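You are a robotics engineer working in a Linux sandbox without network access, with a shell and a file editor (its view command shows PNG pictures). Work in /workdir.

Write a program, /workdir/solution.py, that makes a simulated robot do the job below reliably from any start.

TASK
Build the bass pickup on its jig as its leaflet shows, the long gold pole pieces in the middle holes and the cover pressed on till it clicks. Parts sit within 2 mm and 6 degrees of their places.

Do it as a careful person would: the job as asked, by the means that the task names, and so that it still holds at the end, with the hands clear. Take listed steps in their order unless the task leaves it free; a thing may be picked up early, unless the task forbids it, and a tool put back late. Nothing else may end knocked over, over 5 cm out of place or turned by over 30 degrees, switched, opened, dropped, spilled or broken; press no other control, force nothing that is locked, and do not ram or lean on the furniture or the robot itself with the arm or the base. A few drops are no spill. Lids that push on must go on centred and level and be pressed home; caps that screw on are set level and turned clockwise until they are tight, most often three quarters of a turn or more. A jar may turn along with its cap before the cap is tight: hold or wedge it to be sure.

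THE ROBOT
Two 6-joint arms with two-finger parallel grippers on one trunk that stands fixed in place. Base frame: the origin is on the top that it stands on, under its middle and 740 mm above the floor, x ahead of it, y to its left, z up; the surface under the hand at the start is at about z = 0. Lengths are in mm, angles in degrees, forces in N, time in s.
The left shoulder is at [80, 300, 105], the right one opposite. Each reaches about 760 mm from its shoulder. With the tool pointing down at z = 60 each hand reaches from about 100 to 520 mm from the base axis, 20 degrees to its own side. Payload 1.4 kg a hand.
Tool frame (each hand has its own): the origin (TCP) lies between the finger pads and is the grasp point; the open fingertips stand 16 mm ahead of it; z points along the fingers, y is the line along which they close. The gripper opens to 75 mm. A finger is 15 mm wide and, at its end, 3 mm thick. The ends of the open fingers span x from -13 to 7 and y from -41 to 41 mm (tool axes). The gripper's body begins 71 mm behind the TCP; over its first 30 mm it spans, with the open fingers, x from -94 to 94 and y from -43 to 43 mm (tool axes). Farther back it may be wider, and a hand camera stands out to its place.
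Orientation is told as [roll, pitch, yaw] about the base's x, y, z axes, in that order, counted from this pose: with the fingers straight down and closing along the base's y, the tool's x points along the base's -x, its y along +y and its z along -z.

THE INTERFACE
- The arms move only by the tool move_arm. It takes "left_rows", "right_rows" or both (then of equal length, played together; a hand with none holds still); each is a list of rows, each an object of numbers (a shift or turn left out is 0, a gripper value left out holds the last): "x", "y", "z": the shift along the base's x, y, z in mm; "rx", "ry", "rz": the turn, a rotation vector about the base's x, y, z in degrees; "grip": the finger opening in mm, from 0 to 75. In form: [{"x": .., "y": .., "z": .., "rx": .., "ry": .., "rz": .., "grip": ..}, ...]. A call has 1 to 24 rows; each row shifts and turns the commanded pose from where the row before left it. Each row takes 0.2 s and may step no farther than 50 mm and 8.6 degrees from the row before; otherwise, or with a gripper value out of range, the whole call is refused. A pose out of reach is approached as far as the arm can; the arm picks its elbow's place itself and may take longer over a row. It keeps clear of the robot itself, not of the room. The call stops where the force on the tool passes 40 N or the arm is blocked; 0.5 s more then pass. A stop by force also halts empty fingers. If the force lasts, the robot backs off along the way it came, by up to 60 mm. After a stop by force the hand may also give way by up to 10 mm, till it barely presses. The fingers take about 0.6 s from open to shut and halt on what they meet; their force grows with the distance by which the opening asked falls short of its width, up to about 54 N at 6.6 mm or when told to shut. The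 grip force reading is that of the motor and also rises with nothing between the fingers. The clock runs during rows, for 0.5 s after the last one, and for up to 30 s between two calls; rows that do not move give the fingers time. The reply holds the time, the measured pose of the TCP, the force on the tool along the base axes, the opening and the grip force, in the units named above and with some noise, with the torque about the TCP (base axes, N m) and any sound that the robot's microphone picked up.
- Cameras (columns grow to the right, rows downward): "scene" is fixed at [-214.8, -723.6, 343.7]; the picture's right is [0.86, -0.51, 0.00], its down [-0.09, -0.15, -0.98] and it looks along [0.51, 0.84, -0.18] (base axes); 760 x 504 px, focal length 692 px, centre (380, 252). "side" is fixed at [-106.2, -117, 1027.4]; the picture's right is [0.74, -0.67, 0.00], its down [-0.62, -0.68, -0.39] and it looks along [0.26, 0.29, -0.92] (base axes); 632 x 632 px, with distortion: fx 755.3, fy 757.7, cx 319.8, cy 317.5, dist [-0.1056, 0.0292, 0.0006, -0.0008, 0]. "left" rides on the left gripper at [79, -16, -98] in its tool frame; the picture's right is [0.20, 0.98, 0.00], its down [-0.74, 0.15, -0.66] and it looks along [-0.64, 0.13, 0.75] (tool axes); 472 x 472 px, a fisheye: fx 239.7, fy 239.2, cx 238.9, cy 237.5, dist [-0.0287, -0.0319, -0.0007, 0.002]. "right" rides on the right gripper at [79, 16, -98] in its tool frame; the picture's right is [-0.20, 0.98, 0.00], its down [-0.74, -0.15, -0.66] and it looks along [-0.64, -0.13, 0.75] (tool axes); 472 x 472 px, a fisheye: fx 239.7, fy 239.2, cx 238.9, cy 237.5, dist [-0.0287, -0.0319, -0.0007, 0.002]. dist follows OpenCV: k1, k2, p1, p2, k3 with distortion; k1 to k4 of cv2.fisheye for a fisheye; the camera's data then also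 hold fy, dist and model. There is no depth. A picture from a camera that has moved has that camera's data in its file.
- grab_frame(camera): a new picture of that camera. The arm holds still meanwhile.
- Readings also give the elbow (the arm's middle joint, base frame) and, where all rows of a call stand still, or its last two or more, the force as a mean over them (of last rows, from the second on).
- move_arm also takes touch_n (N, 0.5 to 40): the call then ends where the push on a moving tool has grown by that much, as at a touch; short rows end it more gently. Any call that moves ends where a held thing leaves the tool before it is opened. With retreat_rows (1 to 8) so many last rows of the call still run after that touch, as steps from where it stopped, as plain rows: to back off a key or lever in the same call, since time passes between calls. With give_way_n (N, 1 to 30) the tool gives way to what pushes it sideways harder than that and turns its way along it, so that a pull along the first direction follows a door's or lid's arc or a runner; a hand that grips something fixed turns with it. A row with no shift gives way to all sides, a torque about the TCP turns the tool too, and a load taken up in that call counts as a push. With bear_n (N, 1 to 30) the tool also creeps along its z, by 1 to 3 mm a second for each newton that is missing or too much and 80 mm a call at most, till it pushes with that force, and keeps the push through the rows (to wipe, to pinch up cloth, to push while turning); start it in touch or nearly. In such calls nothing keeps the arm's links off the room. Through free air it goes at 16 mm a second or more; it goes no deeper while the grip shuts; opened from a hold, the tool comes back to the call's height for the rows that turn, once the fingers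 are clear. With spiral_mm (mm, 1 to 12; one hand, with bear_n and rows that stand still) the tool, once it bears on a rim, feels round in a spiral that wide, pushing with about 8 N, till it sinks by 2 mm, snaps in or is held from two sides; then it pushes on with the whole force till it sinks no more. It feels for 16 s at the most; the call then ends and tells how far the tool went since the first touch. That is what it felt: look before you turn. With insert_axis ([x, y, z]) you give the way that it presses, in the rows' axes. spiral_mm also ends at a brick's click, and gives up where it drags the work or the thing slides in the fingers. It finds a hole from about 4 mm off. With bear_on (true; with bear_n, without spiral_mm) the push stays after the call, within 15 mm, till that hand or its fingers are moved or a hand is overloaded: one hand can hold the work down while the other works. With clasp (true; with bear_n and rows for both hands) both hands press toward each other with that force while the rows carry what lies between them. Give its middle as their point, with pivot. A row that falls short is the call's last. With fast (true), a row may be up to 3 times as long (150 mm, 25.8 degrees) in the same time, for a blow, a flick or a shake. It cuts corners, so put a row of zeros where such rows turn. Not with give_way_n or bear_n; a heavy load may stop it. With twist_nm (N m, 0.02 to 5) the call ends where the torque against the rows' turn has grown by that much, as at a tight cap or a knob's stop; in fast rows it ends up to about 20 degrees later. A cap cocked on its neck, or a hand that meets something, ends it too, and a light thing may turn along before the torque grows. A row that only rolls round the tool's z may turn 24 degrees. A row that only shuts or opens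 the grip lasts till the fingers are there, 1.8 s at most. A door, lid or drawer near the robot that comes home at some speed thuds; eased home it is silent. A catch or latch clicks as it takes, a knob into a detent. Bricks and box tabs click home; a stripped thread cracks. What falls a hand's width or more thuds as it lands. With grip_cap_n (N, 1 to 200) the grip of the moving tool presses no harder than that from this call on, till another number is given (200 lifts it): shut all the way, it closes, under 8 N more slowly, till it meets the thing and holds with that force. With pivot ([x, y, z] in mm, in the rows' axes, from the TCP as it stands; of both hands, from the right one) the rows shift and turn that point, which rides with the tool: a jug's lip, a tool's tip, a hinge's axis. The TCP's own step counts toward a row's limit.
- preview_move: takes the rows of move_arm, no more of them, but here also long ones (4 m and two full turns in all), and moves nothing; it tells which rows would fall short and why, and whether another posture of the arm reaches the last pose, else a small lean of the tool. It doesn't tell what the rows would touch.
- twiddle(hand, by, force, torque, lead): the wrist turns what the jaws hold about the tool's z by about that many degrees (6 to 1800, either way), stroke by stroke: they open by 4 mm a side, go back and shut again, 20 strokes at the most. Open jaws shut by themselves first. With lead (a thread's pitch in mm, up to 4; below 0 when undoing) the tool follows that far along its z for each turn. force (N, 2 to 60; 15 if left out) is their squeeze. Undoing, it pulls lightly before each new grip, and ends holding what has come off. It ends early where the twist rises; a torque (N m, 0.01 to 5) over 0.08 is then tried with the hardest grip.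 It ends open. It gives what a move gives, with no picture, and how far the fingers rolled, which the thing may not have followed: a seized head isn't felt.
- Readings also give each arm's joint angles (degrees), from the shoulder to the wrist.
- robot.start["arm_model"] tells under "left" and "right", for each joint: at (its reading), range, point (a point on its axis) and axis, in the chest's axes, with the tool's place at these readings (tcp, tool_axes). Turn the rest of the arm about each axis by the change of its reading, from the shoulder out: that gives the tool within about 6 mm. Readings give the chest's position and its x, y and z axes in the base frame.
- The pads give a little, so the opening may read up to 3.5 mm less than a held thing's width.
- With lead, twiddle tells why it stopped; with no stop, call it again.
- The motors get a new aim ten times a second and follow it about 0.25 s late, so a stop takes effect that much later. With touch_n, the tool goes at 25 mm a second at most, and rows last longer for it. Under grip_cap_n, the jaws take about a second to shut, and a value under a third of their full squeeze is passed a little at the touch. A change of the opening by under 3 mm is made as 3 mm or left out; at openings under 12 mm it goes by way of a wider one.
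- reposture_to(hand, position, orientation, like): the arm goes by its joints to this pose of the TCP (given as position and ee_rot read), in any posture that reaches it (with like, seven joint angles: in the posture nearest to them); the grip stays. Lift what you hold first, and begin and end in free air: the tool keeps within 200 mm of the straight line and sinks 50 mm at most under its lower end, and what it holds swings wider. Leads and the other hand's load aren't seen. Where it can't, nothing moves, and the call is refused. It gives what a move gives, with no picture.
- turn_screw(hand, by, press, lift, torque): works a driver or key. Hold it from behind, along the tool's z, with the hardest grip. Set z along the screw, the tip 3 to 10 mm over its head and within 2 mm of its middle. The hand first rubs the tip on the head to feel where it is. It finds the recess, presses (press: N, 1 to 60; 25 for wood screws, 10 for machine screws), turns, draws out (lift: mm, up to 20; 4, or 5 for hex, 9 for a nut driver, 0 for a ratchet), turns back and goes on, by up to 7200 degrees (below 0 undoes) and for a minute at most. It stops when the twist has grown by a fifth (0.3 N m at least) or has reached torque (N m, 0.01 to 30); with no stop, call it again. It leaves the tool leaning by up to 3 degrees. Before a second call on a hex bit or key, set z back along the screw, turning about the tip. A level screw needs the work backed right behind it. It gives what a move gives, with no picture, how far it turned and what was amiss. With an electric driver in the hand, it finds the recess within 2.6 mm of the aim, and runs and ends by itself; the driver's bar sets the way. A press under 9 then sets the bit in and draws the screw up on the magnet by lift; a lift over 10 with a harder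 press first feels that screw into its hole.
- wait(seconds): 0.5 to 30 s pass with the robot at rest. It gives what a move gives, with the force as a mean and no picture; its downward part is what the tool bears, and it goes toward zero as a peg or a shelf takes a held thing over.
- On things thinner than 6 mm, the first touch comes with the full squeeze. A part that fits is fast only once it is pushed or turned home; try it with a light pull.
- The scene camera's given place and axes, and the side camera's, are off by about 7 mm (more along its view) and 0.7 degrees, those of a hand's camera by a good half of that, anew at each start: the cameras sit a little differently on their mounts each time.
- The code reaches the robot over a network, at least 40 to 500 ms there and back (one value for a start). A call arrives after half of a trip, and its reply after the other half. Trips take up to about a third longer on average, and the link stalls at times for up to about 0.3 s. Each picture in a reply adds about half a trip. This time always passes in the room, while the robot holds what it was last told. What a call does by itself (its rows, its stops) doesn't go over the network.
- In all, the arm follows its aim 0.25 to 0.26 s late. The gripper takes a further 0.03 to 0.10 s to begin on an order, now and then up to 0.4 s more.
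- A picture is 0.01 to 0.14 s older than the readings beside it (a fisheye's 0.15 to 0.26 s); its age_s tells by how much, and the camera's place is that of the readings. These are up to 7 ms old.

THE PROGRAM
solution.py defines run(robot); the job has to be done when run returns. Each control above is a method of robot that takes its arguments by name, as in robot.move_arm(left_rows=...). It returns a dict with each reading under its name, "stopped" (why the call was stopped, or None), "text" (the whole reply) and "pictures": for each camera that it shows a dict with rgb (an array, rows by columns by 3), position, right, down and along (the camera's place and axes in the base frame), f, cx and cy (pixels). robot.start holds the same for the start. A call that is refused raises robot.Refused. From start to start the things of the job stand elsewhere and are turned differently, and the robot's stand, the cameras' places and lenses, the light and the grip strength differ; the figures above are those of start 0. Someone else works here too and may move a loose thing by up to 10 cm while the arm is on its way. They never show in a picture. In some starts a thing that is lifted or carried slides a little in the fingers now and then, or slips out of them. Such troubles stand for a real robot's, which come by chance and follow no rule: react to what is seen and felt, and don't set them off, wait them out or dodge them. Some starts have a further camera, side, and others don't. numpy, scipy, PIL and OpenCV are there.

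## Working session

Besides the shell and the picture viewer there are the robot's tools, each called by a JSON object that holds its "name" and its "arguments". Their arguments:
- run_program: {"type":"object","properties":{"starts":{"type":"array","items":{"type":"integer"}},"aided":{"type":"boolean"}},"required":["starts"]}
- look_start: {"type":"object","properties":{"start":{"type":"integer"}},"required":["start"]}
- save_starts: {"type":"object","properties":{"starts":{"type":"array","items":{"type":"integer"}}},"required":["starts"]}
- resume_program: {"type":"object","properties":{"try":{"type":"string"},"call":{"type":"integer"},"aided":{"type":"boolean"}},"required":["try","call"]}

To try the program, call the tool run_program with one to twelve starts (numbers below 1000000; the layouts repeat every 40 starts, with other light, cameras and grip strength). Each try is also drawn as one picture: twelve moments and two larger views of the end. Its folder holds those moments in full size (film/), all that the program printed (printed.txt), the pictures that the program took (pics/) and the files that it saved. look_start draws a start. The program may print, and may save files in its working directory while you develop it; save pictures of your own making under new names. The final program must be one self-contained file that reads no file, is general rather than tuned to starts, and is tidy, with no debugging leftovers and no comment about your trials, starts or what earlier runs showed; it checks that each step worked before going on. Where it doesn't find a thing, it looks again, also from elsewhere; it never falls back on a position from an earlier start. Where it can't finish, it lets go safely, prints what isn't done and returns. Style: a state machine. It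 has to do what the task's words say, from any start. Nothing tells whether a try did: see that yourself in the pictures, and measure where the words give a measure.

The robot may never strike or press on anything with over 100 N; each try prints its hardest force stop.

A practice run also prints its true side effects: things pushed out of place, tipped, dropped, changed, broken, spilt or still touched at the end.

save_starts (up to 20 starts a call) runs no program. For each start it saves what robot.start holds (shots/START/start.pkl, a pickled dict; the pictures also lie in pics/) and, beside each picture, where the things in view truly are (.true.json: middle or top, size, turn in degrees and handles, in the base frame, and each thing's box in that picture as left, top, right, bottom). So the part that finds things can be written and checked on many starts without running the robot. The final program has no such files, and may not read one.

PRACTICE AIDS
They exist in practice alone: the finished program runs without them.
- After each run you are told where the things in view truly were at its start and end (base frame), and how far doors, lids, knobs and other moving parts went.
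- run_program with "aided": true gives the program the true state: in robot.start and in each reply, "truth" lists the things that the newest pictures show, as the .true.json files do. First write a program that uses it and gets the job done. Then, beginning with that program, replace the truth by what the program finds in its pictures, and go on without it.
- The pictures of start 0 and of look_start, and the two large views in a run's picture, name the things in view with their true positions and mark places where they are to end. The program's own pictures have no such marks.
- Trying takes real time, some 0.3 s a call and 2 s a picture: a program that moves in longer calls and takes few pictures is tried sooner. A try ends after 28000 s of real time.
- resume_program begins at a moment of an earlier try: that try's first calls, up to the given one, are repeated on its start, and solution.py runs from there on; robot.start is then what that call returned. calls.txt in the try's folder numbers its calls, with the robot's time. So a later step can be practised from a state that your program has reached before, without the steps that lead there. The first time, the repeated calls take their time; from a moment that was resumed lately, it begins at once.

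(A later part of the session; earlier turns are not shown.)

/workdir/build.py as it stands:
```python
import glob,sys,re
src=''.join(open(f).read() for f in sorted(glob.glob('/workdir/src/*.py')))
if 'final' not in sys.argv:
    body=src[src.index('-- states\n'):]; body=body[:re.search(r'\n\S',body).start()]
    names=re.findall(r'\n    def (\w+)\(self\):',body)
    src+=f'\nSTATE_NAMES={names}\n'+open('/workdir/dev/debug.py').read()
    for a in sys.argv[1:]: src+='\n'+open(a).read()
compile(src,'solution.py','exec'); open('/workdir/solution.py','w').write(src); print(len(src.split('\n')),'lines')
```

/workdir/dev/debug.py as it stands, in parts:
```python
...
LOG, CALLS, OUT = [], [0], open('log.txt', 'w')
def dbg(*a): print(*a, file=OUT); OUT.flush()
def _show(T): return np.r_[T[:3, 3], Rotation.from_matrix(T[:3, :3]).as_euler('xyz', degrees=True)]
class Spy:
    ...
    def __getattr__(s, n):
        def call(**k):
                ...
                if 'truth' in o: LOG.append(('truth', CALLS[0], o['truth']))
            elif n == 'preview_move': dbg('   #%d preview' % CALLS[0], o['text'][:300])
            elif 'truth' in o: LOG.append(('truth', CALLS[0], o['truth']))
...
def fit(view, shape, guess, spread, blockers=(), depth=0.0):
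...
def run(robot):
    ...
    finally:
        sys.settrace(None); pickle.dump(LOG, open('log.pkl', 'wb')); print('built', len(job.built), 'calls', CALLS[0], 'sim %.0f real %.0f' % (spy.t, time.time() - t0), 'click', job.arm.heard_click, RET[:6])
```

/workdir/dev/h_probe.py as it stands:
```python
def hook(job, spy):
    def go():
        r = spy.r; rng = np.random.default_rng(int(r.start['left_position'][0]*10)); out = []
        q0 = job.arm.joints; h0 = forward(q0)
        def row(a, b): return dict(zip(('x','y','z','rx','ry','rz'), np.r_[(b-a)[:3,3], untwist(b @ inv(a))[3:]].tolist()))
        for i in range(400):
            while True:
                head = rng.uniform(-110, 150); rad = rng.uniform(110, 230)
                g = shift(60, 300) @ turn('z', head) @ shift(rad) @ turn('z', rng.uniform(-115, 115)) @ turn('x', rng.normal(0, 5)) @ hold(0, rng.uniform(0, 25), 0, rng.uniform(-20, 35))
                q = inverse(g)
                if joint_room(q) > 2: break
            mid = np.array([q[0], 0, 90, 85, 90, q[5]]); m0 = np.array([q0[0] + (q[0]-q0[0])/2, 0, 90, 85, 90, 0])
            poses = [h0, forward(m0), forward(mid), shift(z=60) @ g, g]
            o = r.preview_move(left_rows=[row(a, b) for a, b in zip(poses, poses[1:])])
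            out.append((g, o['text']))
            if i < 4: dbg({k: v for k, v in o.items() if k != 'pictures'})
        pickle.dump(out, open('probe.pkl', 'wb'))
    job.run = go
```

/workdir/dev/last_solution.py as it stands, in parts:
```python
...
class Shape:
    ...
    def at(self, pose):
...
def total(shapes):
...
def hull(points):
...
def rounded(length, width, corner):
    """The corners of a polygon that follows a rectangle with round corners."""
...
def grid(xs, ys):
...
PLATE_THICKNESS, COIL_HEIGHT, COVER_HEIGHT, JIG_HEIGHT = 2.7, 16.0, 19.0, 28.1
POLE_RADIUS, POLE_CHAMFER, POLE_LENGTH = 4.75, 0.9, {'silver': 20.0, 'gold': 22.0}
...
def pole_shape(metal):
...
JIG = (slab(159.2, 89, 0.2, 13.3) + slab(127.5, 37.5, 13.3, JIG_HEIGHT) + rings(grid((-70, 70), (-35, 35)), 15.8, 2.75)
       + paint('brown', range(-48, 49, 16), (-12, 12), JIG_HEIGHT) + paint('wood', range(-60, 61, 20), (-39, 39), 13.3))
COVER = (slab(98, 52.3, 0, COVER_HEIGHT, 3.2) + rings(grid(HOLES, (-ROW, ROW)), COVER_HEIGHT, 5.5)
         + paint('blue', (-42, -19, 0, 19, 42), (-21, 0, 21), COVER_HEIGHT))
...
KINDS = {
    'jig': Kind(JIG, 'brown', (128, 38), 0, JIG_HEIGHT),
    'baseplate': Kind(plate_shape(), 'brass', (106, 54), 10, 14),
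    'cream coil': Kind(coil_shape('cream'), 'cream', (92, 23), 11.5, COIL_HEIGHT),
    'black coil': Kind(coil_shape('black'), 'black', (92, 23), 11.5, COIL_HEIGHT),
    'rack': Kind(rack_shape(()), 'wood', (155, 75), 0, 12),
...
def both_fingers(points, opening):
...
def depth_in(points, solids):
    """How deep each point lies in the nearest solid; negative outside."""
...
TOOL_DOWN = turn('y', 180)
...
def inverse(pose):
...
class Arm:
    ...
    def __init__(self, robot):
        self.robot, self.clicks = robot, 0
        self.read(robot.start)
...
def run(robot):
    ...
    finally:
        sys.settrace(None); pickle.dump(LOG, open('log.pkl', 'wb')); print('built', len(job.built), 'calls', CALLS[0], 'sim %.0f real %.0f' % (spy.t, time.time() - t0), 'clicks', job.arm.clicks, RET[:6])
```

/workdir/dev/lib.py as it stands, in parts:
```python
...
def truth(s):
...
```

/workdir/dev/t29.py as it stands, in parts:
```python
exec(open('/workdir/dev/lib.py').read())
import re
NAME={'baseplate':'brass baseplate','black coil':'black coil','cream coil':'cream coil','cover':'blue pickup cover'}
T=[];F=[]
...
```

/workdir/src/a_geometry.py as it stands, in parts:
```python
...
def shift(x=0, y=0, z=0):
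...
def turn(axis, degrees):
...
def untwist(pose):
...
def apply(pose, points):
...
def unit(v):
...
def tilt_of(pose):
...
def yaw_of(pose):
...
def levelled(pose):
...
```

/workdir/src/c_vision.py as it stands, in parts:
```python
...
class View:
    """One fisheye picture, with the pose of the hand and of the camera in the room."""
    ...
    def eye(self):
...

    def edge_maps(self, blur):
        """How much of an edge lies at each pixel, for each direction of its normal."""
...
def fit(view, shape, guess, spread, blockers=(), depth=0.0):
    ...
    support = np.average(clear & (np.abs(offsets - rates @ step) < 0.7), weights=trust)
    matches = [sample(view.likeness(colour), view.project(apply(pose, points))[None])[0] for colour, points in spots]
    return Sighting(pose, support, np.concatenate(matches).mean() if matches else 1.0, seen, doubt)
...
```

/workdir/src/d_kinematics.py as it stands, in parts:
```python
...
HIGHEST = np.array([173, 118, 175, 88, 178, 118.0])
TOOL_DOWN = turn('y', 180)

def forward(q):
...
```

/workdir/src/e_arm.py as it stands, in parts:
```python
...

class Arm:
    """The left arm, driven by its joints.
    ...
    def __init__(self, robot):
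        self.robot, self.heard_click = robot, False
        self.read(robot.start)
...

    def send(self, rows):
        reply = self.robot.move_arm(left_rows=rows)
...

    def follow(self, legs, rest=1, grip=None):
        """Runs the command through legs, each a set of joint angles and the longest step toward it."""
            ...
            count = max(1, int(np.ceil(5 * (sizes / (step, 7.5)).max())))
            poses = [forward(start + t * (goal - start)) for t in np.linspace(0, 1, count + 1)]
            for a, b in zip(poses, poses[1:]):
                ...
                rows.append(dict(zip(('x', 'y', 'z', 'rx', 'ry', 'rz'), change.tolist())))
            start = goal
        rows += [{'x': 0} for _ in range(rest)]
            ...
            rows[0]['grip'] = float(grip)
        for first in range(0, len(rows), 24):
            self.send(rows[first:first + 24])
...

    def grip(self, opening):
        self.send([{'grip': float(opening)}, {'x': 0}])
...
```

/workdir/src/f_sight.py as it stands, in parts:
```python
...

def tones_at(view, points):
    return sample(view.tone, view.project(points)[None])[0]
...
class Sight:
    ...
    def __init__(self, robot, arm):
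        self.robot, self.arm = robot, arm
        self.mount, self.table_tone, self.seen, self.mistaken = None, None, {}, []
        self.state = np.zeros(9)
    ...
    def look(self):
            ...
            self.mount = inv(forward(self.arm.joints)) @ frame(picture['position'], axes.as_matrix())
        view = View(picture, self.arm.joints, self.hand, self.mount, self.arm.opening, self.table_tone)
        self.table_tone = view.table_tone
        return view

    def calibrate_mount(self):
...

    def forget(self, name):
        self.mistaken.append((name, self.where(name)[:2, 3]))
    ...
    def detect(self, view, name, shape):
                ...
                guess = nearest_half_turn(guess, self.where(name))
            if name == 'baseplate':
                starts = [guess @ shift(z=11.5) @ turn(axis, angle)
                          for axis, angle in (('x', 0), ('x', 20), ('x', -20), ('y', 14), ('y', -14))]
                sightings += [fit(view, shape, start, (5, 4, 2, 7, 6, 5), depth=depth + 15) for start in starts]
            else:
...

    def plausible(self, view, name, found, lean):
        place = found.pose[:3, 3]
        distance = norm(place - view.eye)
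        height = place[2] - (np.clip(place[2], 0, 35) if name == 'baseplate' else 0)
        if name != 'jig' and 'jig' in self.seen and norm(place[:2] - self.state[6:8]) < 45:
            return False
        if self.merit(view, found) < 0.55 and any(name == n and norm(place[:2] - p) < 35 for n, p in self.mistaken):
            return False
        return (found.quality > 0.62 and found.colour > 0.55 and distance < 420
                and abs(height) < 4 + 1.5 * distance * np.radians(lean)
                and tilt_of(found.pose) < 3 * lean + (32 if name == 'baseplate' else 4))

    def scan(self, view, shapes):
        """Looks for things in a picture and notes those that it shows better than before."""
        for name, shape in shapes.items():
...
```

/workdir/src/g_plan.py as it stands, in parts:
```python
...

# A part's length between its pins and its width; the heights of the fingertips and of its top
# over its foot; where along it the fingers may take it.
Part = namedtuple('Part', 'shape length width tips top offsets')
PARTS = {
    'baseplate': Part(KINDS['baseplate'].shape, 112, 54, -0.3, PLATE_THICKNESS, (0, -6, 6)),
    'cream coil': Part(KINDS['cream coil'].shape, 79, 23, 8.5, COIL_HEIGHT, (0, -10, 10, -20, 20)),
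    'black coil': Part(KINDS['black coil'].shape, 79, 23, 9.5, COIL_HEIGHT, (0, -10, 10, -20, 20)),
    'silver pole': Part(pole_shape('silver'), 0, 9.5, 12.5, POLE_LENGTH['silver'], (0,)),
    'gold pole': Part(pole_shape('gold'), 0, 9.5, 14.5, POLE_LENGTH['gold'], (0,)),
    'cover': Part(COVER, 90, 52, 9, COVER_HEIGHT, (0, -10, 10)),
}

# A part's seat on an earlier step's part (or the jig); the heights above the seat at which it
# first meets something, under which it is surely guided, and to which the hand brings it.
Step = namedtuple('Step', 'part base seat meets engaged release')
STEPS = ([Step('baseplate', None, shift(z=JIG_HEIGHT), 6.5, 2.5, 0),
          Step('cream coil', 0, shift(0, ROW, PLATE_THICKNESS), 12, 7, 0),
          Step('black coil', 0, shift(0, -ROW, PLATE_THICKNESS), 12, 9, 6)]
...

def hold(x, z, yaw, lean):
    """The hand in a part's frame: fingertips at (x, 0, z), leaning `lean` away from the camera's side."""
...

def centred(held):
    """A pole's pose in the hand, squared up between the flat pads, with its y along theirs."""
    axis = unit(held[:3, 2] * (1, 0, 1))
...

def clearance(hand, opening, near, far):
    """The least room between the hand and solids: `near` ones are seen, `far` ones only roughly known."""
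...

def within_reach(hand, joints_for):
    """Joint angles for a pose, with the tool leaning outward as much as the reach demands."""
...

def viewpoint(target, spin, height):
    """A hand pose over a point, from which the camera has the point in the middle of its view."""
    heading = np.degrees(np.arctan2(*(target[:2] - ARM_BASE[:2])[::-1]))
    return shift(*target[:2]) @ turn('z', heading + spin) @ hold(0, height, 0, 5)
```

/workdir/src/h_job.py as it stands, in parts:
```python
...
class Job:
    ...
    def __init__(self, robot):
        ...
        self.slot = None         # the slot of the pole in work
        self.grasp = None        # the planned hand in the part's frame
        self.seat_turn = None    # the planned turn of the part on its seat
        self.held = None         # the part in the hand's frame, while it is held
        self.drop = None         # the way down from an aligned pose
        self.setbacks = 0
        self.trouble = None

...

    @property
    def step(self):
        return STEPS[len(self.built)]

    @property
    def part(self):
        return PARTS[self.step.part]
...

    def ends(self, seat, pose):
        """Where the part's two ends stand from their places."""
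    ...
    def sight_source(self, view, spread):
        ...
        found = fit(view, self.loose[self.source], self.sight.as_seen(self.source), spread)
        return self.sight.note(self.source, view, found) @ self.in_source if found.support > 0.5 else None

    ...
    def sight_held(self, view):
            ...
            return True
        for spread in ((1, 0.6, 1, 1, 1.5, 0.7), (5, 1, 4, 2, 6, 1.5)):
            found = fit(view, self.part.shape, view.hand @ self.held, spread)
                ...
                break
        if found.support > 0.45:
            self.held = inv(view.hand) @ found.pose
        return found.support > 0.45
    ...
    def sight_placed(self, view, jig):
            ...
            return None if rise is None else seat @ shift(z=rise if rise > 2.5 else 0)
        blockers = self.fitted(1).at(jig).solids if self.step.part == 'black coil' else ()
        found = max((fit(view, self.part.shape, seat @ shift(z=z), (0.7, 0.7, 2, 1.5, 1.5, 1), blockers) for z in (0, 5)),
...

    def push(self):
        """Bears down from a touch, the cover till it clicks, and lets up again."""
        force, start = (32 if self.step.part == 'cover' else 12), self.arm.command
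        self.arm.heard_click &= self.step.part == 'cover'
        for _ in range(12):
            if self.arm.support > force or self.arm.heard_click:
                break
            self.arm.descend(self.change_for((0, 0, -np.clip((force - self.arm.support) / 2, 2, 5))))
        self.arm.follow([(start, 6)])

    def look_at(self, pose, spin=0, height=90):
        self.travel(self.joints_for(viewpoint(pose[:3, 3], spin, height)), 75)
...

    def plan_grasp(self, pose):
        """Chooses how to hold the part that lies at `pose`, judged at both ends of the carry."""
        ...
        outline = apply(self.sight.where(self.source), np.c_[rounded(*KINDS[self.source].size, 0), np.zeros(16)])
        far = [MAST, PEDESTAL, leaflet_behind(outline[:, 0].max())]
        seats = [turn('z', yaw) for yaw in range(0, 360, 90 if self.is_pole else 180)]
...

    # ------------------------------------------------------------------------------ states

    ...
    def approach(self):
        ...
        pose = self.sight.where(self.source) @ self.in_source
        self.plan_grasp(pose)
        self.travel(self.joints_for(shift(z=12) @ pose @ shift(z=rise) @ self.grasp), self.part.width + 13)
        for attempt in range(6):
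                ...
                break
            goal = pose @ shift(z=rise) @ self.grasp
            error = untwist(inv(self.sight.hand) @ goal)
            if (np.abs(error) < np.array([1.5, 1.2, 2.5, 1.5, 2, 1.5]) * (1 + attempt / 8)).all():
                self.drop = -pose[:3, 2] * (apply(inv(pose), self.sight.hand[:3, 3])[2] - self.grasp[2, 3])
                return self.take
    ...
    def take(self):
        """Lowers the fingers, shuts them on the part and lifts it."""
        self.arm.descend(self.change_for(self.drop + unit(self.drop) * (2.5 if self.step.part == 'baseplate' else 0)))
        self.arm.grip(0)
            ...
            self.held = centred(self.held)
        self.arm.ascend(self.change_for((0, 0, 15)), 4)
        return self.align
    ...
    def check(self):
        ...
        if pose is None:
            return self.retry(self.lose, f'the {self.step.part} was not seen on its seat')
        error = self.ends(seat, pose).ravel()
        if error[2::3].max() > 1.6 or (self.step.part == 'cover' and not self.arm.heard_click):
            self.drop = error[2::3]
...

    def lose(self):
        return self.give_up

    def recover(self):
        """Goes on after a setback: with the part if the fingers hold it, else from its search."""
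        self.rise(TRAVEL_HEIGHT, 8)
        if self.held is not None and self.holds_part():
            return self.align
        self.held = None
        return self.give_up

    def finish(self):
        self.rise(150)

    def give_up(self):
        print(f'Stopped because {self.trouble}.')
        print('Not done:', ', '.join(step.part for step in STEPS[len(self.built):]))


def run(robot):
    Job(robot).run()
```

```bash
cd /workdir && python - <<'EOF'
def sub(p,*pairs):
    s=open(p).read()
    for a,b in pairs:
        if isinstance(a,tuple):
            i=s.index(a[0]); j=s.index(a[1],i); s=s[:i]+b+s[j:]
        else:
            assert s.count(a)==1,(p,a,s.count(a)); s=s.replace(a,b)
    open(p,'w').write(s)
open('dev/edit.py','w').write('''def sub(p,*pairs):
    s=open(p).read()
    for a,b in pairs:
        if isinstance(a,tuple):
            i=s.index(a[0]); j=s.index(a[1],i) if a[1] else len(s); s=s[:i]+b+s[j:]
        else:
            assert s.count(a)==1,(p,a,s.count(a)); s=s.replace(a,b)
    open(p,'w').write(s)
''')
sub('src/e_arm.py',
('''class Arm:''','''def rows_through(poses):
    changes = [np.r_[(b - a)[:3, 3], untwist(b @ inv(a))[3:]] for a, b in zip(poses, poses[1:])]
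    return [dict(zip(('x', 'y', 'z', 'rx', 'ry', 'rz'), change.tolist())) for change in changes]


class Arm:'''),
("self.robot, self.heard_click = robot, False","self.robot, self.clicks = robot, 0"),
(("    def send(self","    def follow"),'''    def can_reach(self, *postures):
        """Whether the robot lets the arm go straight through these joint angles."""
        poses = [forward(joints) for joints in (self.command, *postures)]
        return 'fall short' not in self.robot.preview_move(left_rows=rows_through(poses))['text']

    def send(self, rows):
        """Runs rows; tells whether all of them were in reach."""
        reply = self.robot.move_arm(left_rows=rows)
        self.read(reply)
        self.clicks += bool(re.search(r'heard:.*(snap|click)', reply['text']))
        if reply['stopped']:
            self.command, self.arrivals = self.joints, 0
            raise Blocked(reply['stopped'])
        return 'out of reach' not in reply['text']

'''),
(("            poses = [forward(start + t * (goal - start)) for t in np.linspace(0, 1, count","            start = goal"),
"            rows += rows_through([forward(start + t * (goal - start)) for t in np.linspace(0, 1, count + 1)])\n"),
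(("        for first in range(0, len(rows)","    def grip"),'''        reached = [self.send(rows[first:first + 24]) for first in range(0, len(rows), 24)]
        self.command = start if all(reached) else self.joints

'''))
sub('src/f_sight.py',
("def tones_at","""def table_around(view, name, pose):
    \"\"\"The share of bare table top around a thing.\"\"\"
    length, width = KINDS[name].size
    ring = apply(levelled(pose), np.c_[rounded(length + 70, width + 70, width / 2 + 35), np.zeros(16)])
    return np.average(view.matches('table', ring), weights=view.shows(ring) + 1e-6)


def tones_at"""),
("self.mount, self.table_tone, self.seen, self.mistaken = None, None, {}, []",
 "self.mount, self.view, self.seen, self.mistaken = None, None, {}, []\n        self.perched = {'baseplate'}  # the things that may lie on others"),
("""        view = View(picture, self.arm.joints, self.hand, self.mount, self.arm.opening, self.table_tone)
        self.table_tone = view.table_tone
        return view
""","""        table_tone = self.view.table_tone if self.view else None
        self.view = View(picture, self.arm.joints, self.hand, self.mount, self.arm.opening, table_tone)
        return self.view
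"""),
("    def forget(self","""    def expect(self, name, pose):
        \"\"\"Remembers where a thing has fallen from the hand.\"\"\"
        self.seen[name] = Memory(self.arm.joints, inv(self.hand) @ on_table(pose), 0)
        self.perched.add(name)

    def forget(self"""),
(("            if name == 'baseplate':\n                starts","                sightings += [fit"),
"""            if name in self.perched:
                starts = [guess @ shift(z=11.5) @ turn(axis, angle)
                          for axis, angle in (('x', 0), ('x', 20), ('x', -20), ('y', 14), ('y', -14))]
"""),
(("    def plausible","    def scan"),"""    def plausible(self, view, name, found, lean):
        place, perched = found.pose[:3, 3], name in self.perched
        distance = norm(place - view.eye)
        height = place[2] - (np.clip(place[2], 0, 55) if perched else 0)
        if name != 'jig' and 'jig' in self.seen and norm(place[:2] - self.state[6:8]) < 45:
            return perched and found.quality > 0.7 and found.colour > 0.55 and distance < 250 and height < 5
        if self.merit(view, found) < 0.55 and any(name == n and norm(place[:2] - p) < 35 for n, p in self.mistaken):
            return False
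        return (found.quality > 0.62 and found.colour > 0.55 and distance < 420
                and norm(place[:2] - ARM_BASE[:2]) < REACH and table_around(view, name, found.pose) > 0.15
                and abs(height) < 4 + 1.5 * distance * np.radians(lean)
                and tilt_of(found.pose) < 3 * lean + (32 if perched else 4))

"""))
sub('src/c_vision.py',
("    def edge_maps","""    def matches(self, colour, points):
        return sample(self.likeness(colour), self.project(points)[None])[0]

    def edge_maps"""),
("[sample(view.likeness(colour), view.project(apply(pose, points))[None])[0] for colour, points in spots]","[view.matches(colour, apply(pose, points)) for colour, points in spots]"))
sub('src/d_kinematics.py',("TOOL_DOWN = turn","REACH = 580.0\nTOOL_DOWN = turn"))
sub('src/g_plan.py',
("112, 54, -0.3, PLATE_THICKNESS, (0, -6, 6))","112, 54, -4.5, PLATE_THICKNESS, range(-24, 25, 8))"),
("8.5, COIL_HEIGHT, (0, -10, 10, -20, 20))","8.5, COIL_HEIGHT, range(-30, 31, 10))"),
("9.5, COIL_HEIGHT, (0, -10, 10, -20, 20))","9.5, COIL_HEIGHT, range(-30, 31, 10))"),
("9, COVER_HEIGHT, (0, -10, 10))","9, COVER_HEIGHT, range(-20, 21, 10))"),
(("MAST = ","PEDESTAL"),"""MAST = hull([(x + back, y, z) for back, z, radius in ((0, 0, 48), (0, 60, 40), (-200, 500, 30))
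             for x, y in rounded(2 * radius, 2 * radius, radius)])
"""),
("def centred","""def over_low_edge(pose, width):
    \"\"\"The change of a grasp on a leaning plate, whose lower finger will be stopped by the table.

    That finger stays close to its edge, and the other one reaches deeper.
    \"\"\"
    roll = np.degrees(np.arcsin(pose[2, 1]))
    edge = shift(y=-np.sign(roll) * width / 2)
    return edge @ turn('x', -roll / 5) @ inv(edge) @ shift(y=roll / 7)


def centred"""),
(("def clearance","def within_reach"),'''def hand_skin(hand, opening):
    return apply(hand, np.vstack(both_fingers(FINGER_SKIN, opening) + [BODY_SKIN]))


def crowding(hand, opening, near, far):
    """How bad it is that the hand comes close to solids: `near` ones are seen, `far` ones roughly known."""
    skin = hand_skin(hand, opening)
    gap = min(-depth_in(skin, near).max() if near else 99, -depth_in(skin, far).max() - 8, skin[-len(BODY_SKIN):, 2].min() - 8)
    return 3 * max(0, 3 - gap) + 0.1 * max(0, 12 - gap) + 0.06 * max(0, 45 + depth_in(skin, [PEDESTAL]).max())


def strain(joints):
    """How bad it is that the joints come close to their limits."""
    room = joint_room(joints)
    return 30 * max(0, 3 - room) + 0.1 * max(0, 12 - room) + abs(joints[5]) / 100


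'''),
(("def viewpoint","    return shift(*target"),'''def viewpoint(target, spin, height):
    """A hand pose over a point, or beside it where the arm's base is in the way, for a look at it."""
    x, y = target[:2] - ARM_BASE[:2]
    heading = np.clip((np.degrees(np.arctan2(y, x)) + 190) % 360 - 190, -160, 135)
'''),
("    return shift(*target[:2]) @ turn('z', heading + spin) @ hold(0, height, 0, 5)",
 "    return shift(*ARM_BASE[:2]) @ turn('z', heading) @ hold(max(np.hypot(x, y), 175), height, spin, 5)"))
sub('src/h_job.py',
("        self.held = None         # the part","        self.tried = []          # the grasps that this step has tried\n        self.taken_at = None     # the joints at which the part was taken\n        self.held = None         # the part"),
(("        for spread in ((1, 0.6","        if found.support > 0.45:\n            self.held"),
"""        found = max((fit(view, self.part.shape, view.hand @ self.held, spread)
                     for spread in ((1, 0.6, 1, 1, 1.5, 0.7), (5, 1, 4, 3, 6, 1.5))), key=lambda sighting: sighting.support)
"""),
(("    def push(self","    def look_at"),'''    def push(self):
        """Bears down from a touch, till it clicks or the force is reached, and lets up again."""
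        force, start, clicks = (32 if self.step.part == 'cover' else 12), self.arm.command, self.arm.clicks
        for _ in range(12):
            if self.arm.support > force or self.arm.clicks > clicks:
                break
            self.arm.descend(self.change_for((0, 0, -np.clip((force - self.arm.support) / 2, 2, 5))))
        self.arm.follow([(start, 6)])

'''),
(("    def plan_grasp","    # ------------------------------------------------------------------------------ states"),'''    # ---------------------------------------------------------------------------- planning

    def grasps(self, pose):
        """The ways to hold the part that lies at `pose`, each with its drawback."""
        part, view = self.part, self.sight.view
        change = over_low_edge(pose, part.width) if self.step.part == 'baseplate' else np.eye(4)
        for offset in part.offsets:
            landings = apply(pose, [(offset + x, y * (part.width / 2 + 7), 0) for x in (-7, 0, 7) for y in (-1, 1)])
            clutter = 0 if self.is_pole else 8 * (1 - view.matches('table', landings).mean())
            for lean, yaw in grid(range(-20, 41, 5), range(0, 360, 15 if self.is_pole else 180)):
                grasp = change @ hold(offset, part.tips, yaw, lean)
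                failures = sum(norm(untwist(inv(grasp) @ tried)) < 7 for tried in self.tried)
                yield grasp, abs(offset) / 8 + abs(lean) / 10 + clutter + 2 * failures

    def plans(self, pose):
        """Grasps, each with the part's turn on its seat, judged at both ends of the carry; the best first."""
        part, jig, opening = self.part, self.sight.where('jig'), self.part.width + 13
        near = (JIG + self.fitted()).at(jig).solids
        for name, shape in self.loose.items():
            if name != self.source and name in self.sight.seen:
                near += shape.at(self.sight.where(name)).solids
        outline = apply(self.sight.where(self.source), np.c_[rounded(*KINDS[self.source].size, 0), np.zeros(16)])
        far = [MAST, PEDESTAL, leaflet_behind(outline[:, 0].max())]

        def cost(hand, near):
            return (max(strain(self.sight.joints_for(shift(z=rise) @ hand)) for rise in (0, 25))
                    + crowding(hand, opening, near, far))

        plans = []
        for grasp, drawback in self.grasps(pose):
            picking = drawback + cost(pose @ grasp, near)
            if picking < 90:
                turns = [turn('z', yaw - yaw_of(grasp) * self.is_pole) for yaw in range(0, 360, 90 if self.is_pole else 180)]
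                plans += [(picking + cost(jig @ self.seat @ seat_turn @ grasp, []), grasp, seat_turn) for seat_turn in turns]
        return sorted(plans, key=lambda plan: plan[0])

    def choose_plan(self, pose):
        """Takes the best plan that the robot finds clear of its own body; tells whether there is one."""
        refused = []
        for cost, grasp, seat_turn in self.plans(pose):
            if cost > 90 or len(refused) > 60:
                break
            if not any(grasp is other for other in refused):
                hand = shift(*4 * unit((ARM_BASE - pose[:3, 3]) * (1, 1, 0))) @ pose @ grasp
                postures = [self.sight.joints_for(shift(z=rise) @ hand) for rise in (35, 0)]
                if self.arm.can_reach(postures[0], postures[1] + self.arm.friction(postures[1])):
                    self.grasp = centred(grasp) if False else grasp
                    self.seat_turn = seat_turn
                    self.tried.append(grasp)
                    best = cost, grasp
                    return True
                refused.append(grasp)
        return False

'''),
("        self.plan_grasp(pose)\n","        if not self.choose_plan(pose):\n            return self.retry(self.inspect, f'no grasp on the {self.step.part} was in reach')\n"),
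(("        self.arm.descend(self.change_for(self.drop + unit","        self.arm.ascend(self.change_for((0, 0, 15)), 4)"),'''        self.arm.descend(self.change_for(self.drop))
        self.arm.grip(0)
        if not self.holds_part():
            return self.retry(self.recover, f'the fingers missed the {self.step.part}')
        pose = self.sight_source(self.sight.look(), (1.5, 2, 1.5, 0.5, 0.5, 1))
        self.held = inv(self.grasp) if pose is None else inv(self.sight.hand) @ pose
        self.held[1, 3], self.taken_at = 0, self.arm.joints
        if self.is_pole:
            self.metals[self.slot] = None
            self.held = centred(self.held)
'''),
("if error[2::3].max() > 1.6 or (self.step.part == 'cover' and not self.arm.heard_click):","if error[2::3].max() > 3 or (not self.arm.clicks if self.step.part == 'cover' else error[2::3].max() > 1.6):"),
("        self.setbacks = 0\n        if len(self.built)","        self.setbacks, self.tried = 0, []\n        if len(self.built)"),
("            return self.retry(self.lose, f'the {self.step.part} was not seen on its seat')","            self.lose(seat)\n            return self.retry(self.search, f'the {self.step.part} was not seen on its seat')"),
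(("    def lose(self)","    def finish"),'''    def recover(self):
        """Goes on after a setback: with the part if the fingers still hold it, else from a look for it."""
        if self.held is not None and self.holds_part():
            self.rise(TRAVEL_HEIGHT, 8)
            return self.align
        fallen, self.held = (None if self.held is None else self.sight.hand @ self.held), None
        self.arm.grip(self.part.width + 13)
        self.rise(TRAVEL_HEIGHT, 8)
        if fallen is None:
            return self.search if 'jig' in self.sight.seen else self.study_jig
        if norm((fallen - self.sight.where('jig') @ self.seat)[:2, 3]) < 10:
            return self.check
        self.lose(fallen)
        return self.search

'''),
("    def ends(self","""    def lose(self, pose):
        \"\"\"Notes that the part has left the fingers at `pose`.\"\"\"
        if self.is_pole:
            self.setbacks = SETBACKS
        else:
            self.sight.expect(self.step.part, pose)

    def ends(self"""),
(("    def give_up","\n\ndef run"),'''    def give_up(self):
        """Says what isn't done, puts a held part back where it lay and lifts the hand clear."""
        print(f'Stopped because {self.trouble}.')
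        print('Not done:', ', '.join(step.part for step in STEPS[len(self.built):]))
        if self.held is not None and self.holds_part():
            self.travel(self.joints_for(shift(z=12) @ self.sight.hand_at(self.taken_at)))
            self.arm.descend(self.change_for((0, 0, -12)))
            self.arm.grip(self.part.width + 13)
        self.rise(150)
'''))
sub('dev/debug.py',("job.arm.heard_click","job.arm.clicks"),("dbg('   #%d preview' % CALLS[0], o['text'][:300])","dbg('   #%d preview' % CALLS[0], o['text'][:100])"))
sub('src/h_job.py',("                    self.grasp = centred(grasp) if False else grasp\n                    self.seat_turn = seat_turn\n","                    self.grasp, self.seat_turn = grasp, seat_turn\n"))
EOF
grep -n "seat_turn" src/h_job.py | cut -c1-160
```

```text
20:        self.seat_turn = None    # the planned turn of the part on its seat
131:        return None if jig is None else jig @ self.seat @ self.seat_turn
221:                plans += [(picking + cost(jig @ self.seat @ seat_turn @ grasp, []), grasp, seat_turn) for seat_turn in turns]
227:        for cost, grasp, seat_turn in self.plans(pose):
234:                    self.grasp, self.seat_turn = grasp, seat_turn
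321:        seat = self.sight.where('jig') @ self.seat @ self.seat_turn
```

```bash
cd /workdir && python - <<'EOF'
exec(open('dev/edit.py').read())
sub('src/h_job.py',
(("        plans = []\n        for grasp, drawback","    def choose_plan"),'''        pickings = [(drawback + cost(pose @ grasp, near), grasp) for grasp, drawback in self.grasps(pose)]
        turns, plans = [turn('z', yaw) for yaw in range(0, 360, 90 if self.is_pole else 180)], []
        for picking, grasp in sorted(pickings, key=lambda pair: pair[0])[:70]:
            carried = inv(centred(inv(grasp))) if self.is_pole else grasp
            placings = [cost(jig @ self.seat @ seat_turn @ carried, []) for seat_turn in turns]
            plans.append((picking + min(placings), grasp, turns[np.argmin(placings)]))
        return sorted((plan for plan in plans if plan[0] < 90), key=lambda plan: plan[0])

'''),
(("        refused = []\n","    # ------------------------------------------------------------------------------ states"),'''        inward = shift(*4 * unit((ARM_BASE - pose[:3, 3]) * (1, 1, 0)))
        for cost, self.grasp, self.seat_turn in self.plans(pose):
            above, down = (self.sight.joints_for(shift(z=rise) @ inward @ pose @ self.grasp) for rise in (35, 0))
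            best = cost, self.grasp
            if self.arm.can_reach(above, down + self.arm.friction(down)):
                self.tried.append(self.grasp)
                return True
        return False

'''))
exec(open('/workdir/dev/lib.py').read())
cases=[]
JY={}
for s in range(40):
    t=truth(s)
    for k,n in (('black coil',2),('cream coil',1),('blue pickup cover',11),('brass baseplate',0)):
        if k in t and norm(np.array(t[k]['centre'][:2])-(60,300))<(175 if n else 190): cases.append((s,n,*t[k]['centre'][:2],t[k]['yaw']))
print(len(cases))
open('dev/h_reach.py','w').write(f'CASES={cases}\n'+'''
def hook(job, spy):
    def go():
        r = spy.r; job.arm.grip(75); job.sight.calibrate_mount(); q0 = job.arm.command
        job.sight.state[6:] = 260, 110, -90; job.sight.seen['jig'] = None
        job.sight.view.matches = lambda c, p: np.ones(len(p))
        for s, n, x, y, yaw in CASES:
            job.built = [step.seat for step in STEPS[:n]]; job.tried = []
            job.sight.seen = {'jig': None}; pose = shift(x, y) @ turn('z', yaw); job.sight.expect(job.source, pose)
            qv = job.joints_for(viewpoint(pose[:3, 3], 0, 90)); via = [np.r_[h, -15, 110, 80, 90, 0] for h in np.linspace(q0[0], qv[0], 5)] + [qv]
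            def can(*ps):
                N[0] += 1; t = r.preview_move(left_rows=rows_through([forward(q) for q in (q0, *via, *ps)]))['text']; T[0] = t; return 'fall short' not in t
            N, T = [0], ['']; job.arm.can_reach = can; v = can()
            pl = job.plans(pose); ok = job.choose_plan(pose)
            dbg('CASE', s, n, x, y, yaw, 'r%d' % np.hypot(x - 60, y - 300), 'view', v, 'plans', len(pl), ok, N[0] - 1, '' if not pl else 'cost %.0f' % pl[N[0] - 2][0], ok and _show(job.grasp)[[0, 4]].round(), ok and inverse(pose @ job.grasp).round(), '' if ok else T[0][28:90])
    job.run = go
''')
EOF
python build.py dev/h_reach.py
```

```text
34
1441 lines
```

{"name": "run_program", "arguments": {"starts": [8]}}

```text
start 8: the program ran to its end; ended at 113 s after 318 calls; force stops 0; side effects: none; picture: runs/018_start8/film.png
truly, at the start (base frame, mm): brass baseplate middle [385.0, 226.0, 17.0], turned -46.0 degrees; black coil middle [62.0, 150.0, 8.0], turned 93.0 degrees; cream coil middle [154.0, 107.0, 8.0], turned 18.0 degrees; short silver pole piece middle [285.0, -76.0, 16.0], turned -65.0 degrees; long gold pole piece middle [339.0, -4.0, 17.0], turned -65.0 degrees; long gold pole piece middle [231.0, -55.0, 17.0], turned -65.0 degrees; short silver pole piece middle [321.0, -59.0, 16.0], turned -65.0 degrees; short silver pole piece middle [303.0, -21.0, 16.0], turned -65.0 degrees; long gold pole piece middle [249.0, -93.0, 17.0], turned -65.0 degrees; long gold pole piece middle [357.0, -42.0, 17.0], turned -65.0 degrees; short silver pole piece middle [267.0, -38.0, 16.0], turned -65.0 degrees; blue pickup cover middle [372.0, 137.0, 9.0], turned -97.0 degrees; cream pickup ring middle [385.0, -292.0, 18.0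], turned -90.0 degrees; ribbed parts board middle [430.0, -250.0, 7.0], turned -90.0 degrees; cream pickup ring middle [385.0, -208.0, 18.0], turned -90.0 degrees; white pickguard middle [481.0, -248.0, 16.0], turned -90.0 degrees
truly, at the end (base frame, mm): brass baseplate middle [385.0, 226.0, 17.0], turned -46.0 degrees; black coil middle [62.0, 150.0, 8.0], turned 93.0 degrees; cream coil middle [154.0, 107.0, 8.0], turned 18.0 degrees; short silver pole piece middle [285.0, -76.0, 16.0], turned -65.0 degrees; long gold pole piece middle [339.0, -4.0, 17.0], turned -65.0 degrees; long gold pole piece middle [231.0, -55.0, 17.0], turned -65.0 degrees; short silver pole piece middle [321.0, -59.0, 16.0], turned -65.0 degrees; short silver pole piece middle [303.0, -21.0, 16.0], turned -65.0 degrees; long gold pole piece middle [249.0, -93.0, 17.0], turned -65.0 degrees; long gold pole piece middle [357.0, -42.0, 17.0], turned -65.0 degrees; short silver pole piece middle [267.0, -38.0, 16.0], turned -65.0 degrees; blue pickup cover middle [372.0, 137.0, 9.0], turned -97.0 degrees; cream pickup ring middle [385.0, -292.0, 18.0], turned -90.0 degrees; ribbed parts board middle [430.0, -250.0, 7.0], turned -90.0 degrees; cream pickup ring middle [385.0, -208.0, 18.0], turned -90.0 degrees; white pickguard middle [481.0, -248.0, 16.0], turned -90.0 degrees
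built 1 calls 2 sim 1 real 116 click 0 []
```

```bash
cd /workdir && grep CASE runs/018_start8/log.txt | sed -E 's/ +/ /g; s/\[ /[/g; s/\.00?//g; s/CASE //'
```

```text
0 2 -38 326 81 r101 view True plans 70 False 70 cost 23 False False row 7, 8 (row 7: the arm would meet the robot's body; short by
1 0 212 317 150 r152 view True plans 70 True 1 cost 3 [-5 -10] [6 -1 136 55 94 -24] 
2 0 55 483 -52 r183 view True plans 70 True 1 cost 1 [-2 0] [-99 -5 136 49 90 29] 
4 2 155 224 -73 r121 view True plans 62 True 1 cost 7 [17 -20] [55 3 132 64 96 -17] 
5 2 112 149 -106 r159 view True plans 70 True 1 cost 3 [3 -5] [81 -6 135 56 92 -25] 
6 0 213 208 -97 r178 view True plans 70 True 1 cost 2 [-2 0] [16 -19 147 52 90 99] 
7 0 153 459 -23 r184 view True plans 70 True 1 cost 1 [2 0] [-46 -11 141 50 90 -69] 
8 2 62 150 93 r150 view True plans 49 True 3 cost 5 [5 -10] [89 -3 134 59 90 2] 
9 2 157 161 69 r169 view True plans 70 True 1 cost 1 [-2 0] [66 -12 138 53 90 -45] 
9 0 131 126 147 r187 view True plans 70 True 1 cost 1 [-2 0] [61 -4 135 49 90 28] 
11 2 136 158 -35 r161 view True plans 70 True 1 cost 1 [2 0] [56 -11 137 53 90 21] 
12 2 87 153 -178 r149 view True plans 70 True 47 cost 4 [-23 -5] [53 -15 142 56 86 55] 
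13 1 113 424 -3 r134 view True plans 70 True 2 cost 2 [3 -5] [-46 -18 144 57 94 -49] 
13 0 176 175 89 r170 view True plans 70 True 2 cost 7 [14 0] [53 -12 142 50 90 -38] 
14 0 191 186 113 r173 view True plans 70 True 1 cost 5 [13 -5] [46 -4 137 52 92 -21] 
15 0 203 321 139 r144 view True plans 70 True 1 cost 2 [-2 0] [3 -15 144 51 90 -38] 
16 0 214 321 160 r155 view True plans 70 True 1 cost 3 [-6 -15] [2 6 131 58 94 -17] 
17 2 155 301 81 r95 view True plans 70 True 10 cost 8 [37 -20] [-49 -8 142 63 80 30] 
18 1 52 138 -171 r162 view True plans 70 True 34 cost 3 [22 0] [113 -15 141 54 90 -58] 
20 1 86 132 127 r170 view True plans 70 True 1 cost 1 [-2 0] [75 -9 136 53 90 22] 
23 2 148 424 -11 r152 view True plans 70 True 1 cost 1 [2 0] [-41 -17 142 55 90 -52] 
24 1 150 206 -154 r130 view True plans 70 True 2 cost 2 [-3 -5] [25 -20 145 58 86 51] 
25 1 144 187 14 r140 view True plans 70 True 1 cost 1 [2 0] [38 -21 145 56 90 52] 
29 1 -61 319 -47 r122 view True plans 15 False 15 cost 87 False False row 7, 8 (row 7: the arm would meet the robot's body; short by
29 0 223 338 1 r167 view True plans 58 True 1 cost 2 [5 -10] [-9 4 130 56 91 -8] 
30 2 141 183 9 r142 view True plans 70 True 1 cost 1 [2 0] [41 -20 144 56 90 50] 
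30 1 147 291 -102 r87 view True plans 70 False 70 cost 58 False False row 7, 8 (row 7: the arm would meet the robot's body; short by
31 2 154 173 -113 r158 view True plans 70 True 1 cost 1 [2 0] [66 -15 141 54 90 -47] 
34 1 94 146 -120 r157 view True plans 70 True 1 cost 2 [2 0] [87 -13 139 53 90 -33] 
34 0 87 124 154 r178 view True plans 70 True 1 cost 1 [-2 0] [71 -8 139 49 90 45] 
35 2 122 168 95 r145 view True plans 41 True 1 cost 3 [-6 -15] [73 3 130 62 93 -12] 
36 0 176 403 74 r155 view True plans 70 True 1 cost 1 [2 0] [-49 -11 141 50 90 25] 
39 2 -52 303 -1 r112 view True plans 0 False 0 False False 
39 1 32 155 -56 r147 view True plans 70 True 5 cost 2 [12 0] [89 -13 140 54 90 33] 
```

```bash
cd /workdir && python - <<'EOF'
exec(open('dev/edit.py').read())
sub('src/g_plan.py',
(("# A part's length","# A part's seat"),'''# A part's length between its pins and its width; the heights of the fingertips and of its top
# over its foot; where along it, and how far rolled about it, the fingers may take it.
Part = namedtuple('Part', 'shape length width tips top offsets rolls')
COIL_GRASPS = range(-30, 31, 10), range(-24, 25, 8)
PARTS = {
    'baseplate': Part(KINDS['baseplate'].shape, 112, 54, -4.5, PLATE_THICKNESS, range(-24, 25, 8), [0]),
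    'cream coil': Part(KINDS['cream coil'].shape, 79, 23, 8.5, COIL_HEIGHT, *COIL_GRASPS),
    'black coil': Part(KINDS['black coil'].shape, 79, 23, 9.5, COIL_HEIGHT, *COIL_GRASPS),
    'silver pole': Part(pole_shape('silver'), 0, 9.5, 12.5, POLE_LENGTH['silver'], [0], [0]),
    'gold pole': Part(pole_shape('gold'), 0, 9.5, 14.5, POLE_LENGTH['gold'], [0], [0]),
    'cover': Part(COVER, 90, 52, 9, COVER_HEIGHT, range(-20, 21, 10), [0]),
}

# A way to carry a part: its turn where it lies, the hand in its frame, its turn on its seat.
Plan = namedtuple('Plan', 'cost closeness source_turn grasp seat_turn')

'''),
(("def hold(","def over_low"),'''def hold(x, z, yaw, lean, roll=0):
    """The hand in a part's frame: fingertips at (x, 0, z), leaning `lean` away from the camera's side."""
    return (shift(x, 0, z + 5.75 * abs(np.sin(np.radians(lean)))) @ turn('z', yaw) @ turn('x', roll) @ TOOL_DOWN
            @ turn('y', -lean) @ shift(*-TIP_MIDDLE))


'''),
("A pole's pose in the hand, squared","A part's pose in the hand, squared"),
(("def crowding","def strain"),'''def crowding(skin, near, far):
    """How bad it is that the hand comes close to the table, to `near` solids or to roughly known `far` ones."""
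    gap = min(-depth_in(skin, near).max(), -depth_in(skin, far).max() - 8, skin[-len(BODY_SKIN):, 2].min() - 8)
    return 3 * max(0, 3 - gap) + 0.1 * max(0, 12 - gap)


'''))
sub('src/h_job.py',
("""        self.grasp = None        # the planned hand in the part's frame
        self.seat_turn = None    # the planned turn of the part on its seat
        self.tried = []          # the grasps that this step has tried
""","""        self.plans = []          # the plans that this step has tried, the present one last
"""),
("    @property\n    def in_source","    @property\n    def plan(self):\n        return self.plans[-1]\n\n    @property\n    def in_source"),
("@ self.in_source if found.support > 0.5 else None","@ self.in_source @ self.plan.source_turn if found.support > 0.5 else None"),
("""        found = max((fit(view, self.part.shape, view.hand @ self.held, spread)
                     for spread in ((1, 0.6, 1, 1, 1.5, 0.7), (5, 1, 4, 3, 6, 1.5))), key=lambda sighting: sighting.support)
""","""        found = max(fit(view, self.part.shape, view.hand @ self.held, (1, 0.6, 1, 1, 1.5, 0.7)),
                    fit(view, self.part.shape, view.hand @ centred(self.held), (5, 1, 4, 4, 6, 1.5)),
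                    key=lambda sighting: sighting.support)
"""),
("jig @ self.seat @ self.seat_turn\n","jig @ self.seat @ self.plan.seat_turn\n"),
("self.sight.where('jig') @ self.seat @ self.seat_turn","self.sight.where('jig') @ self.seat @ self.plan.seat_turn"),
(("    def grasps(self","    # ------------------------------------------------------------------------------ states"),'''    def obstacles(self):
        """The solids around the part's source and around its seat, and those that are roughly known."""
        built = (JIG + self.fitted()).at(self.sight.where('jig')).solids
        others = total(shape.at(self.sight.where(name)) for name, shape in self.loose.items()
                       if name != self.source and name in self.sight.seen)
        outline = apply(self.sight.where(self.source), np.c_[rounded(*KINDS[self.source].size, 0), np.zeros(16)])
        return built + others.solids, built, [MAST, PEDESTAL, leaflet_behind(outline[:, 0].max())]

    def drawback(self, pose, offset):
        """What speaks against a place along the part: its lever, and things where the fingers come down."""
        landings = apply(pose, [(offset + x, y * (self.part.width / 2 + 7), 0) for x in (-7, 0, 7) for y in (-1, 1)])
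        return abs(offset) / 8 + (0 if self.is_pole else 8 * (1 - self.sight.view.matches('table', landings).mean()))

    def options(self, source):
        """All plans for the part that lies at `source`, judged at both ends of the carry."""
        part, (near, built, far) = self.part, self.obstacles()
        seat = self.sight.where('jig') @ self.seat @ shift(z=self.step.release)
        turns = [turn('z', yaw) for yaw in range(0, 360, 15 if self.is_pole else 180)]

        def cost(hand, opening, solids):
            return (max(strain(self.sight.joints_for(shift(z=rise) @ hand)) for rise in (0, 25))
                    + crowding(hand_skin(hand, opening), solids, far))

        for offset, lean, roll in itertools.product(part.offsets, range(-20, 41, 5), part.rolls):
            grasp = hold(offset, part.tips, 0, lean, roll)
            seat_turns = turns[::6] if self.is_pole else turns
            placings = [cost(seat @ seat_turn @ grasp, part.width, built) for seat_turn in seat_turns]
            for source_turn in turns:
                pose = source @ source_turn
                taking = over_low_edge(pose, part.width) @ grasp if self.step.part == 'baseplate' else grasp
                failures = sum(norm(untwist(inv(plan.source_turn @ plan.grasp) @ source_turn @ taking)) < 9
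                               for plan in self.plans)
                yield Plan(cost(pose @ taking, part.width + 13, near) + min(placings) + self.drawback(pose, offset)
                           + abs(lean) / 10 + abs(roll) / 3 + 2 * failures,
                           max(0, 60 + depth_in(hand_skin(pose @ taking, 0), [PEDESTAL, MAST]).max()),
                           source_turn, taking, seat_turns[np.argmin(placings)])

    def choose_plan(self, source):
        """Takes the best plan that the robot finds clear of its own body; tells whether there is one."""
        options = [plan for plan in self.options(source) if plan.cost < 80]
        inward = shift(*4 * unit((ARM_BASE - source[:3, 3]) * (1, 1, 0)))
        for refusals in range(min(len(options), 90)):
            plan = options.pop(np.argmin([plan.cost + 0.04 * (1 + refusals) * plan.closeness for plan in options]))
            hand = inward @ source @ plan.source_turn @ plan.grasp
            above, down = (self.sight.joints_for(shift(z=rise) @ hand) for rise in (35, 0))
            best = plan.cost, plan.grasp
            if self.arm.can_reach(above, down + self.arm.friction(down)):
                self.plans.append(plan)
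                return True
        return False

'''),
("""        self.travel(self.joints_for(shift(z=12) @ pose @ shift(z=rise) @ self.grasp), self.part.width + 13)""",
"""        hover = shift(z=rise) @ self.plan.grasp
        self.travel(self.joints_for(shift(z=12) @ pose @ self.plan.source_turn @ hover), self.part.width + 13)"""),
("goal = pose @ shift(z=rise) @ self.grasp","goal = pose @ hover"),
("- self.grasp[2, 3])","- self.plan.grasp[2, 3])"),
("""inv(self.grasp) if pose is None else inv(self.sight.hand) @ pose
        self.held[1, 3], self.taken_at = 0, self.arm.joints
""","""inv(self.plan.grasp) if pose is None else inv(self.sight.hand) @ pose
        self.taken_at = self.arm.joints
"""),
("self.setbacks, self.tried = 0, []","self.setbacks, self.plans = 0, []"))
sub('dev/h_reach.py',("job.tried = []","job.plans = []"),
(("            pl = job.plans(pose)","    job.run"),"""            t0 = time.time(); ok = job.choose_plan(pose); g = ok and job.plan.grasp
            dbg('CASE', s, n, 'r%d' % np.hypot(x - 60, y - 300), v, ok, N[0] - 1, ok and 'cost %.0f' % job.plan.cost, ok and np.r_[apply(g, TIP_MIDDLE)[0], Rotation.from_matrix((g @ TOOL_DOWN)[:3, :3]).as_euler('XYZ', degrees=True)[:2]].round(), ok and inverse(pose @ job.plan.source_turn @ g).round(), '' if ok else T[0][28:90])
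"""))
EOF
python build.py dev/h_reach.py
```

```text
1454 lines
```

{"name": "run_program", "arguments": {"starts": [8]}}

```text
start 8: the program ran to its end; ended at 82 s after 157 calls; force stops 0; side effects: none; picture: runs/019_start8/film.png
truly, at the start (base frame, mm): brass baseplate middle [385.0, 226.0, 17.0], turned -46.0 degrees; black coil middle [62.0, 150.0, 8.0], turned 93.0 degrees; cream coil middle [154.0, 107.0, 8.0], turned 18.0 degrees; short silver pole piece middle [285.0, -76.0, 16.0], turned -65.0 degrees; long gold pole piece middle [339.0, -4.0, 17.0], turned -65.0 degrees; long gold pole piece middle [231.0, -55.0, 17.0], turned -65.0 degrees; short silver pole piece middle [321.0, -59.0, 16.0], turned -65.0 degrees; short silver pole piece middle [303.0, -21.0, 16.0], turned -65.0 degrees; long gold pole piece middle [249.0, -93.0, 17.0], turned -65.0 degrees; long gold pole piece middle [357.0, -42.0, 17.0], turned -65.0 degrees; short silver pole piece middle [267.0, -38.0, 16.0], turned -65.0 degrees; blue pickup cover middle [372.0, 137.0, 9.0], turned -97.0 degrees; cream pickup ring middle [385.0, -292.0, 18.0], turned -90.0 degrees; ribbed parts board middle [430.0, -250.0, 7.0], turned -90.0 degrees; cream pickup ring middle [385.0, -208.0, 18.0], turned -90.0 degrees; white pickguard middle [481.0, -248.0, 16.0], turned -90.0 degrees
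truly, at the end (base frame, mm): brass baseplate middle [385.0, 226.0, 17.0], turned -46.0 degrees; black coil middle [62.0, 150.0, 8.0], turned 93.0 degrees; cream coil middle [154.0, 107.0, 8.0], turned 18.0 degrees; short silver pole piece middle [285.0, -76.0, 16.0], turned -65.0 degrees; long gold pole piece middle [339.0, -4.0, 17.0], turned -65.0 degrees; long gold pole piece middle [231.0, -55.0, 17.0], turned -65.0 degrees; short silver pole piece middle [321.0, -59.0, 16.0], turned -65.0 degrees; short silver pole piece middle [303.0, -21.0, 16.0], turned -65.0 degrees; long gold pole piece middle [249.0, -93.0, 17.0], turned -65.0 degrees; long gold pole piece middle [357.0, -42.0, 17.0], turned -65.0 degrees; short silver pole piece middle [267.0, -38.0, 16.0], turned -65.0 degrees; blue pickup cover middle [372.0, 137.0, 9.0], turned -97.0 degrees; cream pickup ring middle [385.0, -292.0, 18.0], turned -90.0 degrees; ribbed parts board middle [430.0, -250.0, 7.0], turned -90.0 degrees; cream pickup ring middle [385.0, -208.0, 18.0], turned -90.0 degrees; white pickguard middle [481.0, -248.0, 16.0], turned -90.0 degrees
built 1 calls 2 sim 1 real 81 click 0 []
```

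```bash
cd /workdir && grep -E "CASE|Error" runs/019_start8/log.txt | sed -E 's/ +/ /g; s/\[ /[/g; s/\.00?//g; s/CASE //; s/True/T/g' | awk '$6>1 || $5!="T"'
```

```text
0 2 r101 T T 11 cost 16 [30 -24 20] [-129 8 133 71 90 -53] 
8 2 r150 T T 3 cost 3 [-10 -0 10] [89 -3 134 59 90 2] 
12 2 r149 T T 12 cost 4 [20 -0 5] [53 -15 142 56 86 55] 
13 1 r134 T T 2 cost 2 [0 -0 5] [-46 -18 144 57 94 -49] 
13 0 r170 T T 2 cost 7 [-16 -0 -0] [53 -12 142 50 90 -38] 
17 2 r95 T T 5 cost 8 [30 -0 20] [-49 -8 142 63 80 30] 
18 1 r162 T T 44 cost 15 [-30 -16 -35] [64 2 131 73 61 -109] 
24 1 r130 T T 2 cost 2 [0 -0 5] [25 -20 145 58 86 51] 
29 0 r167 T T 2 cost 3 [0 -0 20] [-8 14 123 63 93 -7] 
30 1 r87 T T 8 cost 13 [30 16 20] [-36 -0 139 67 88 44] 
39 1 r147 T T 7 cost 3 [10 -0 -5] [92 -19 142 52 93 36] 
```

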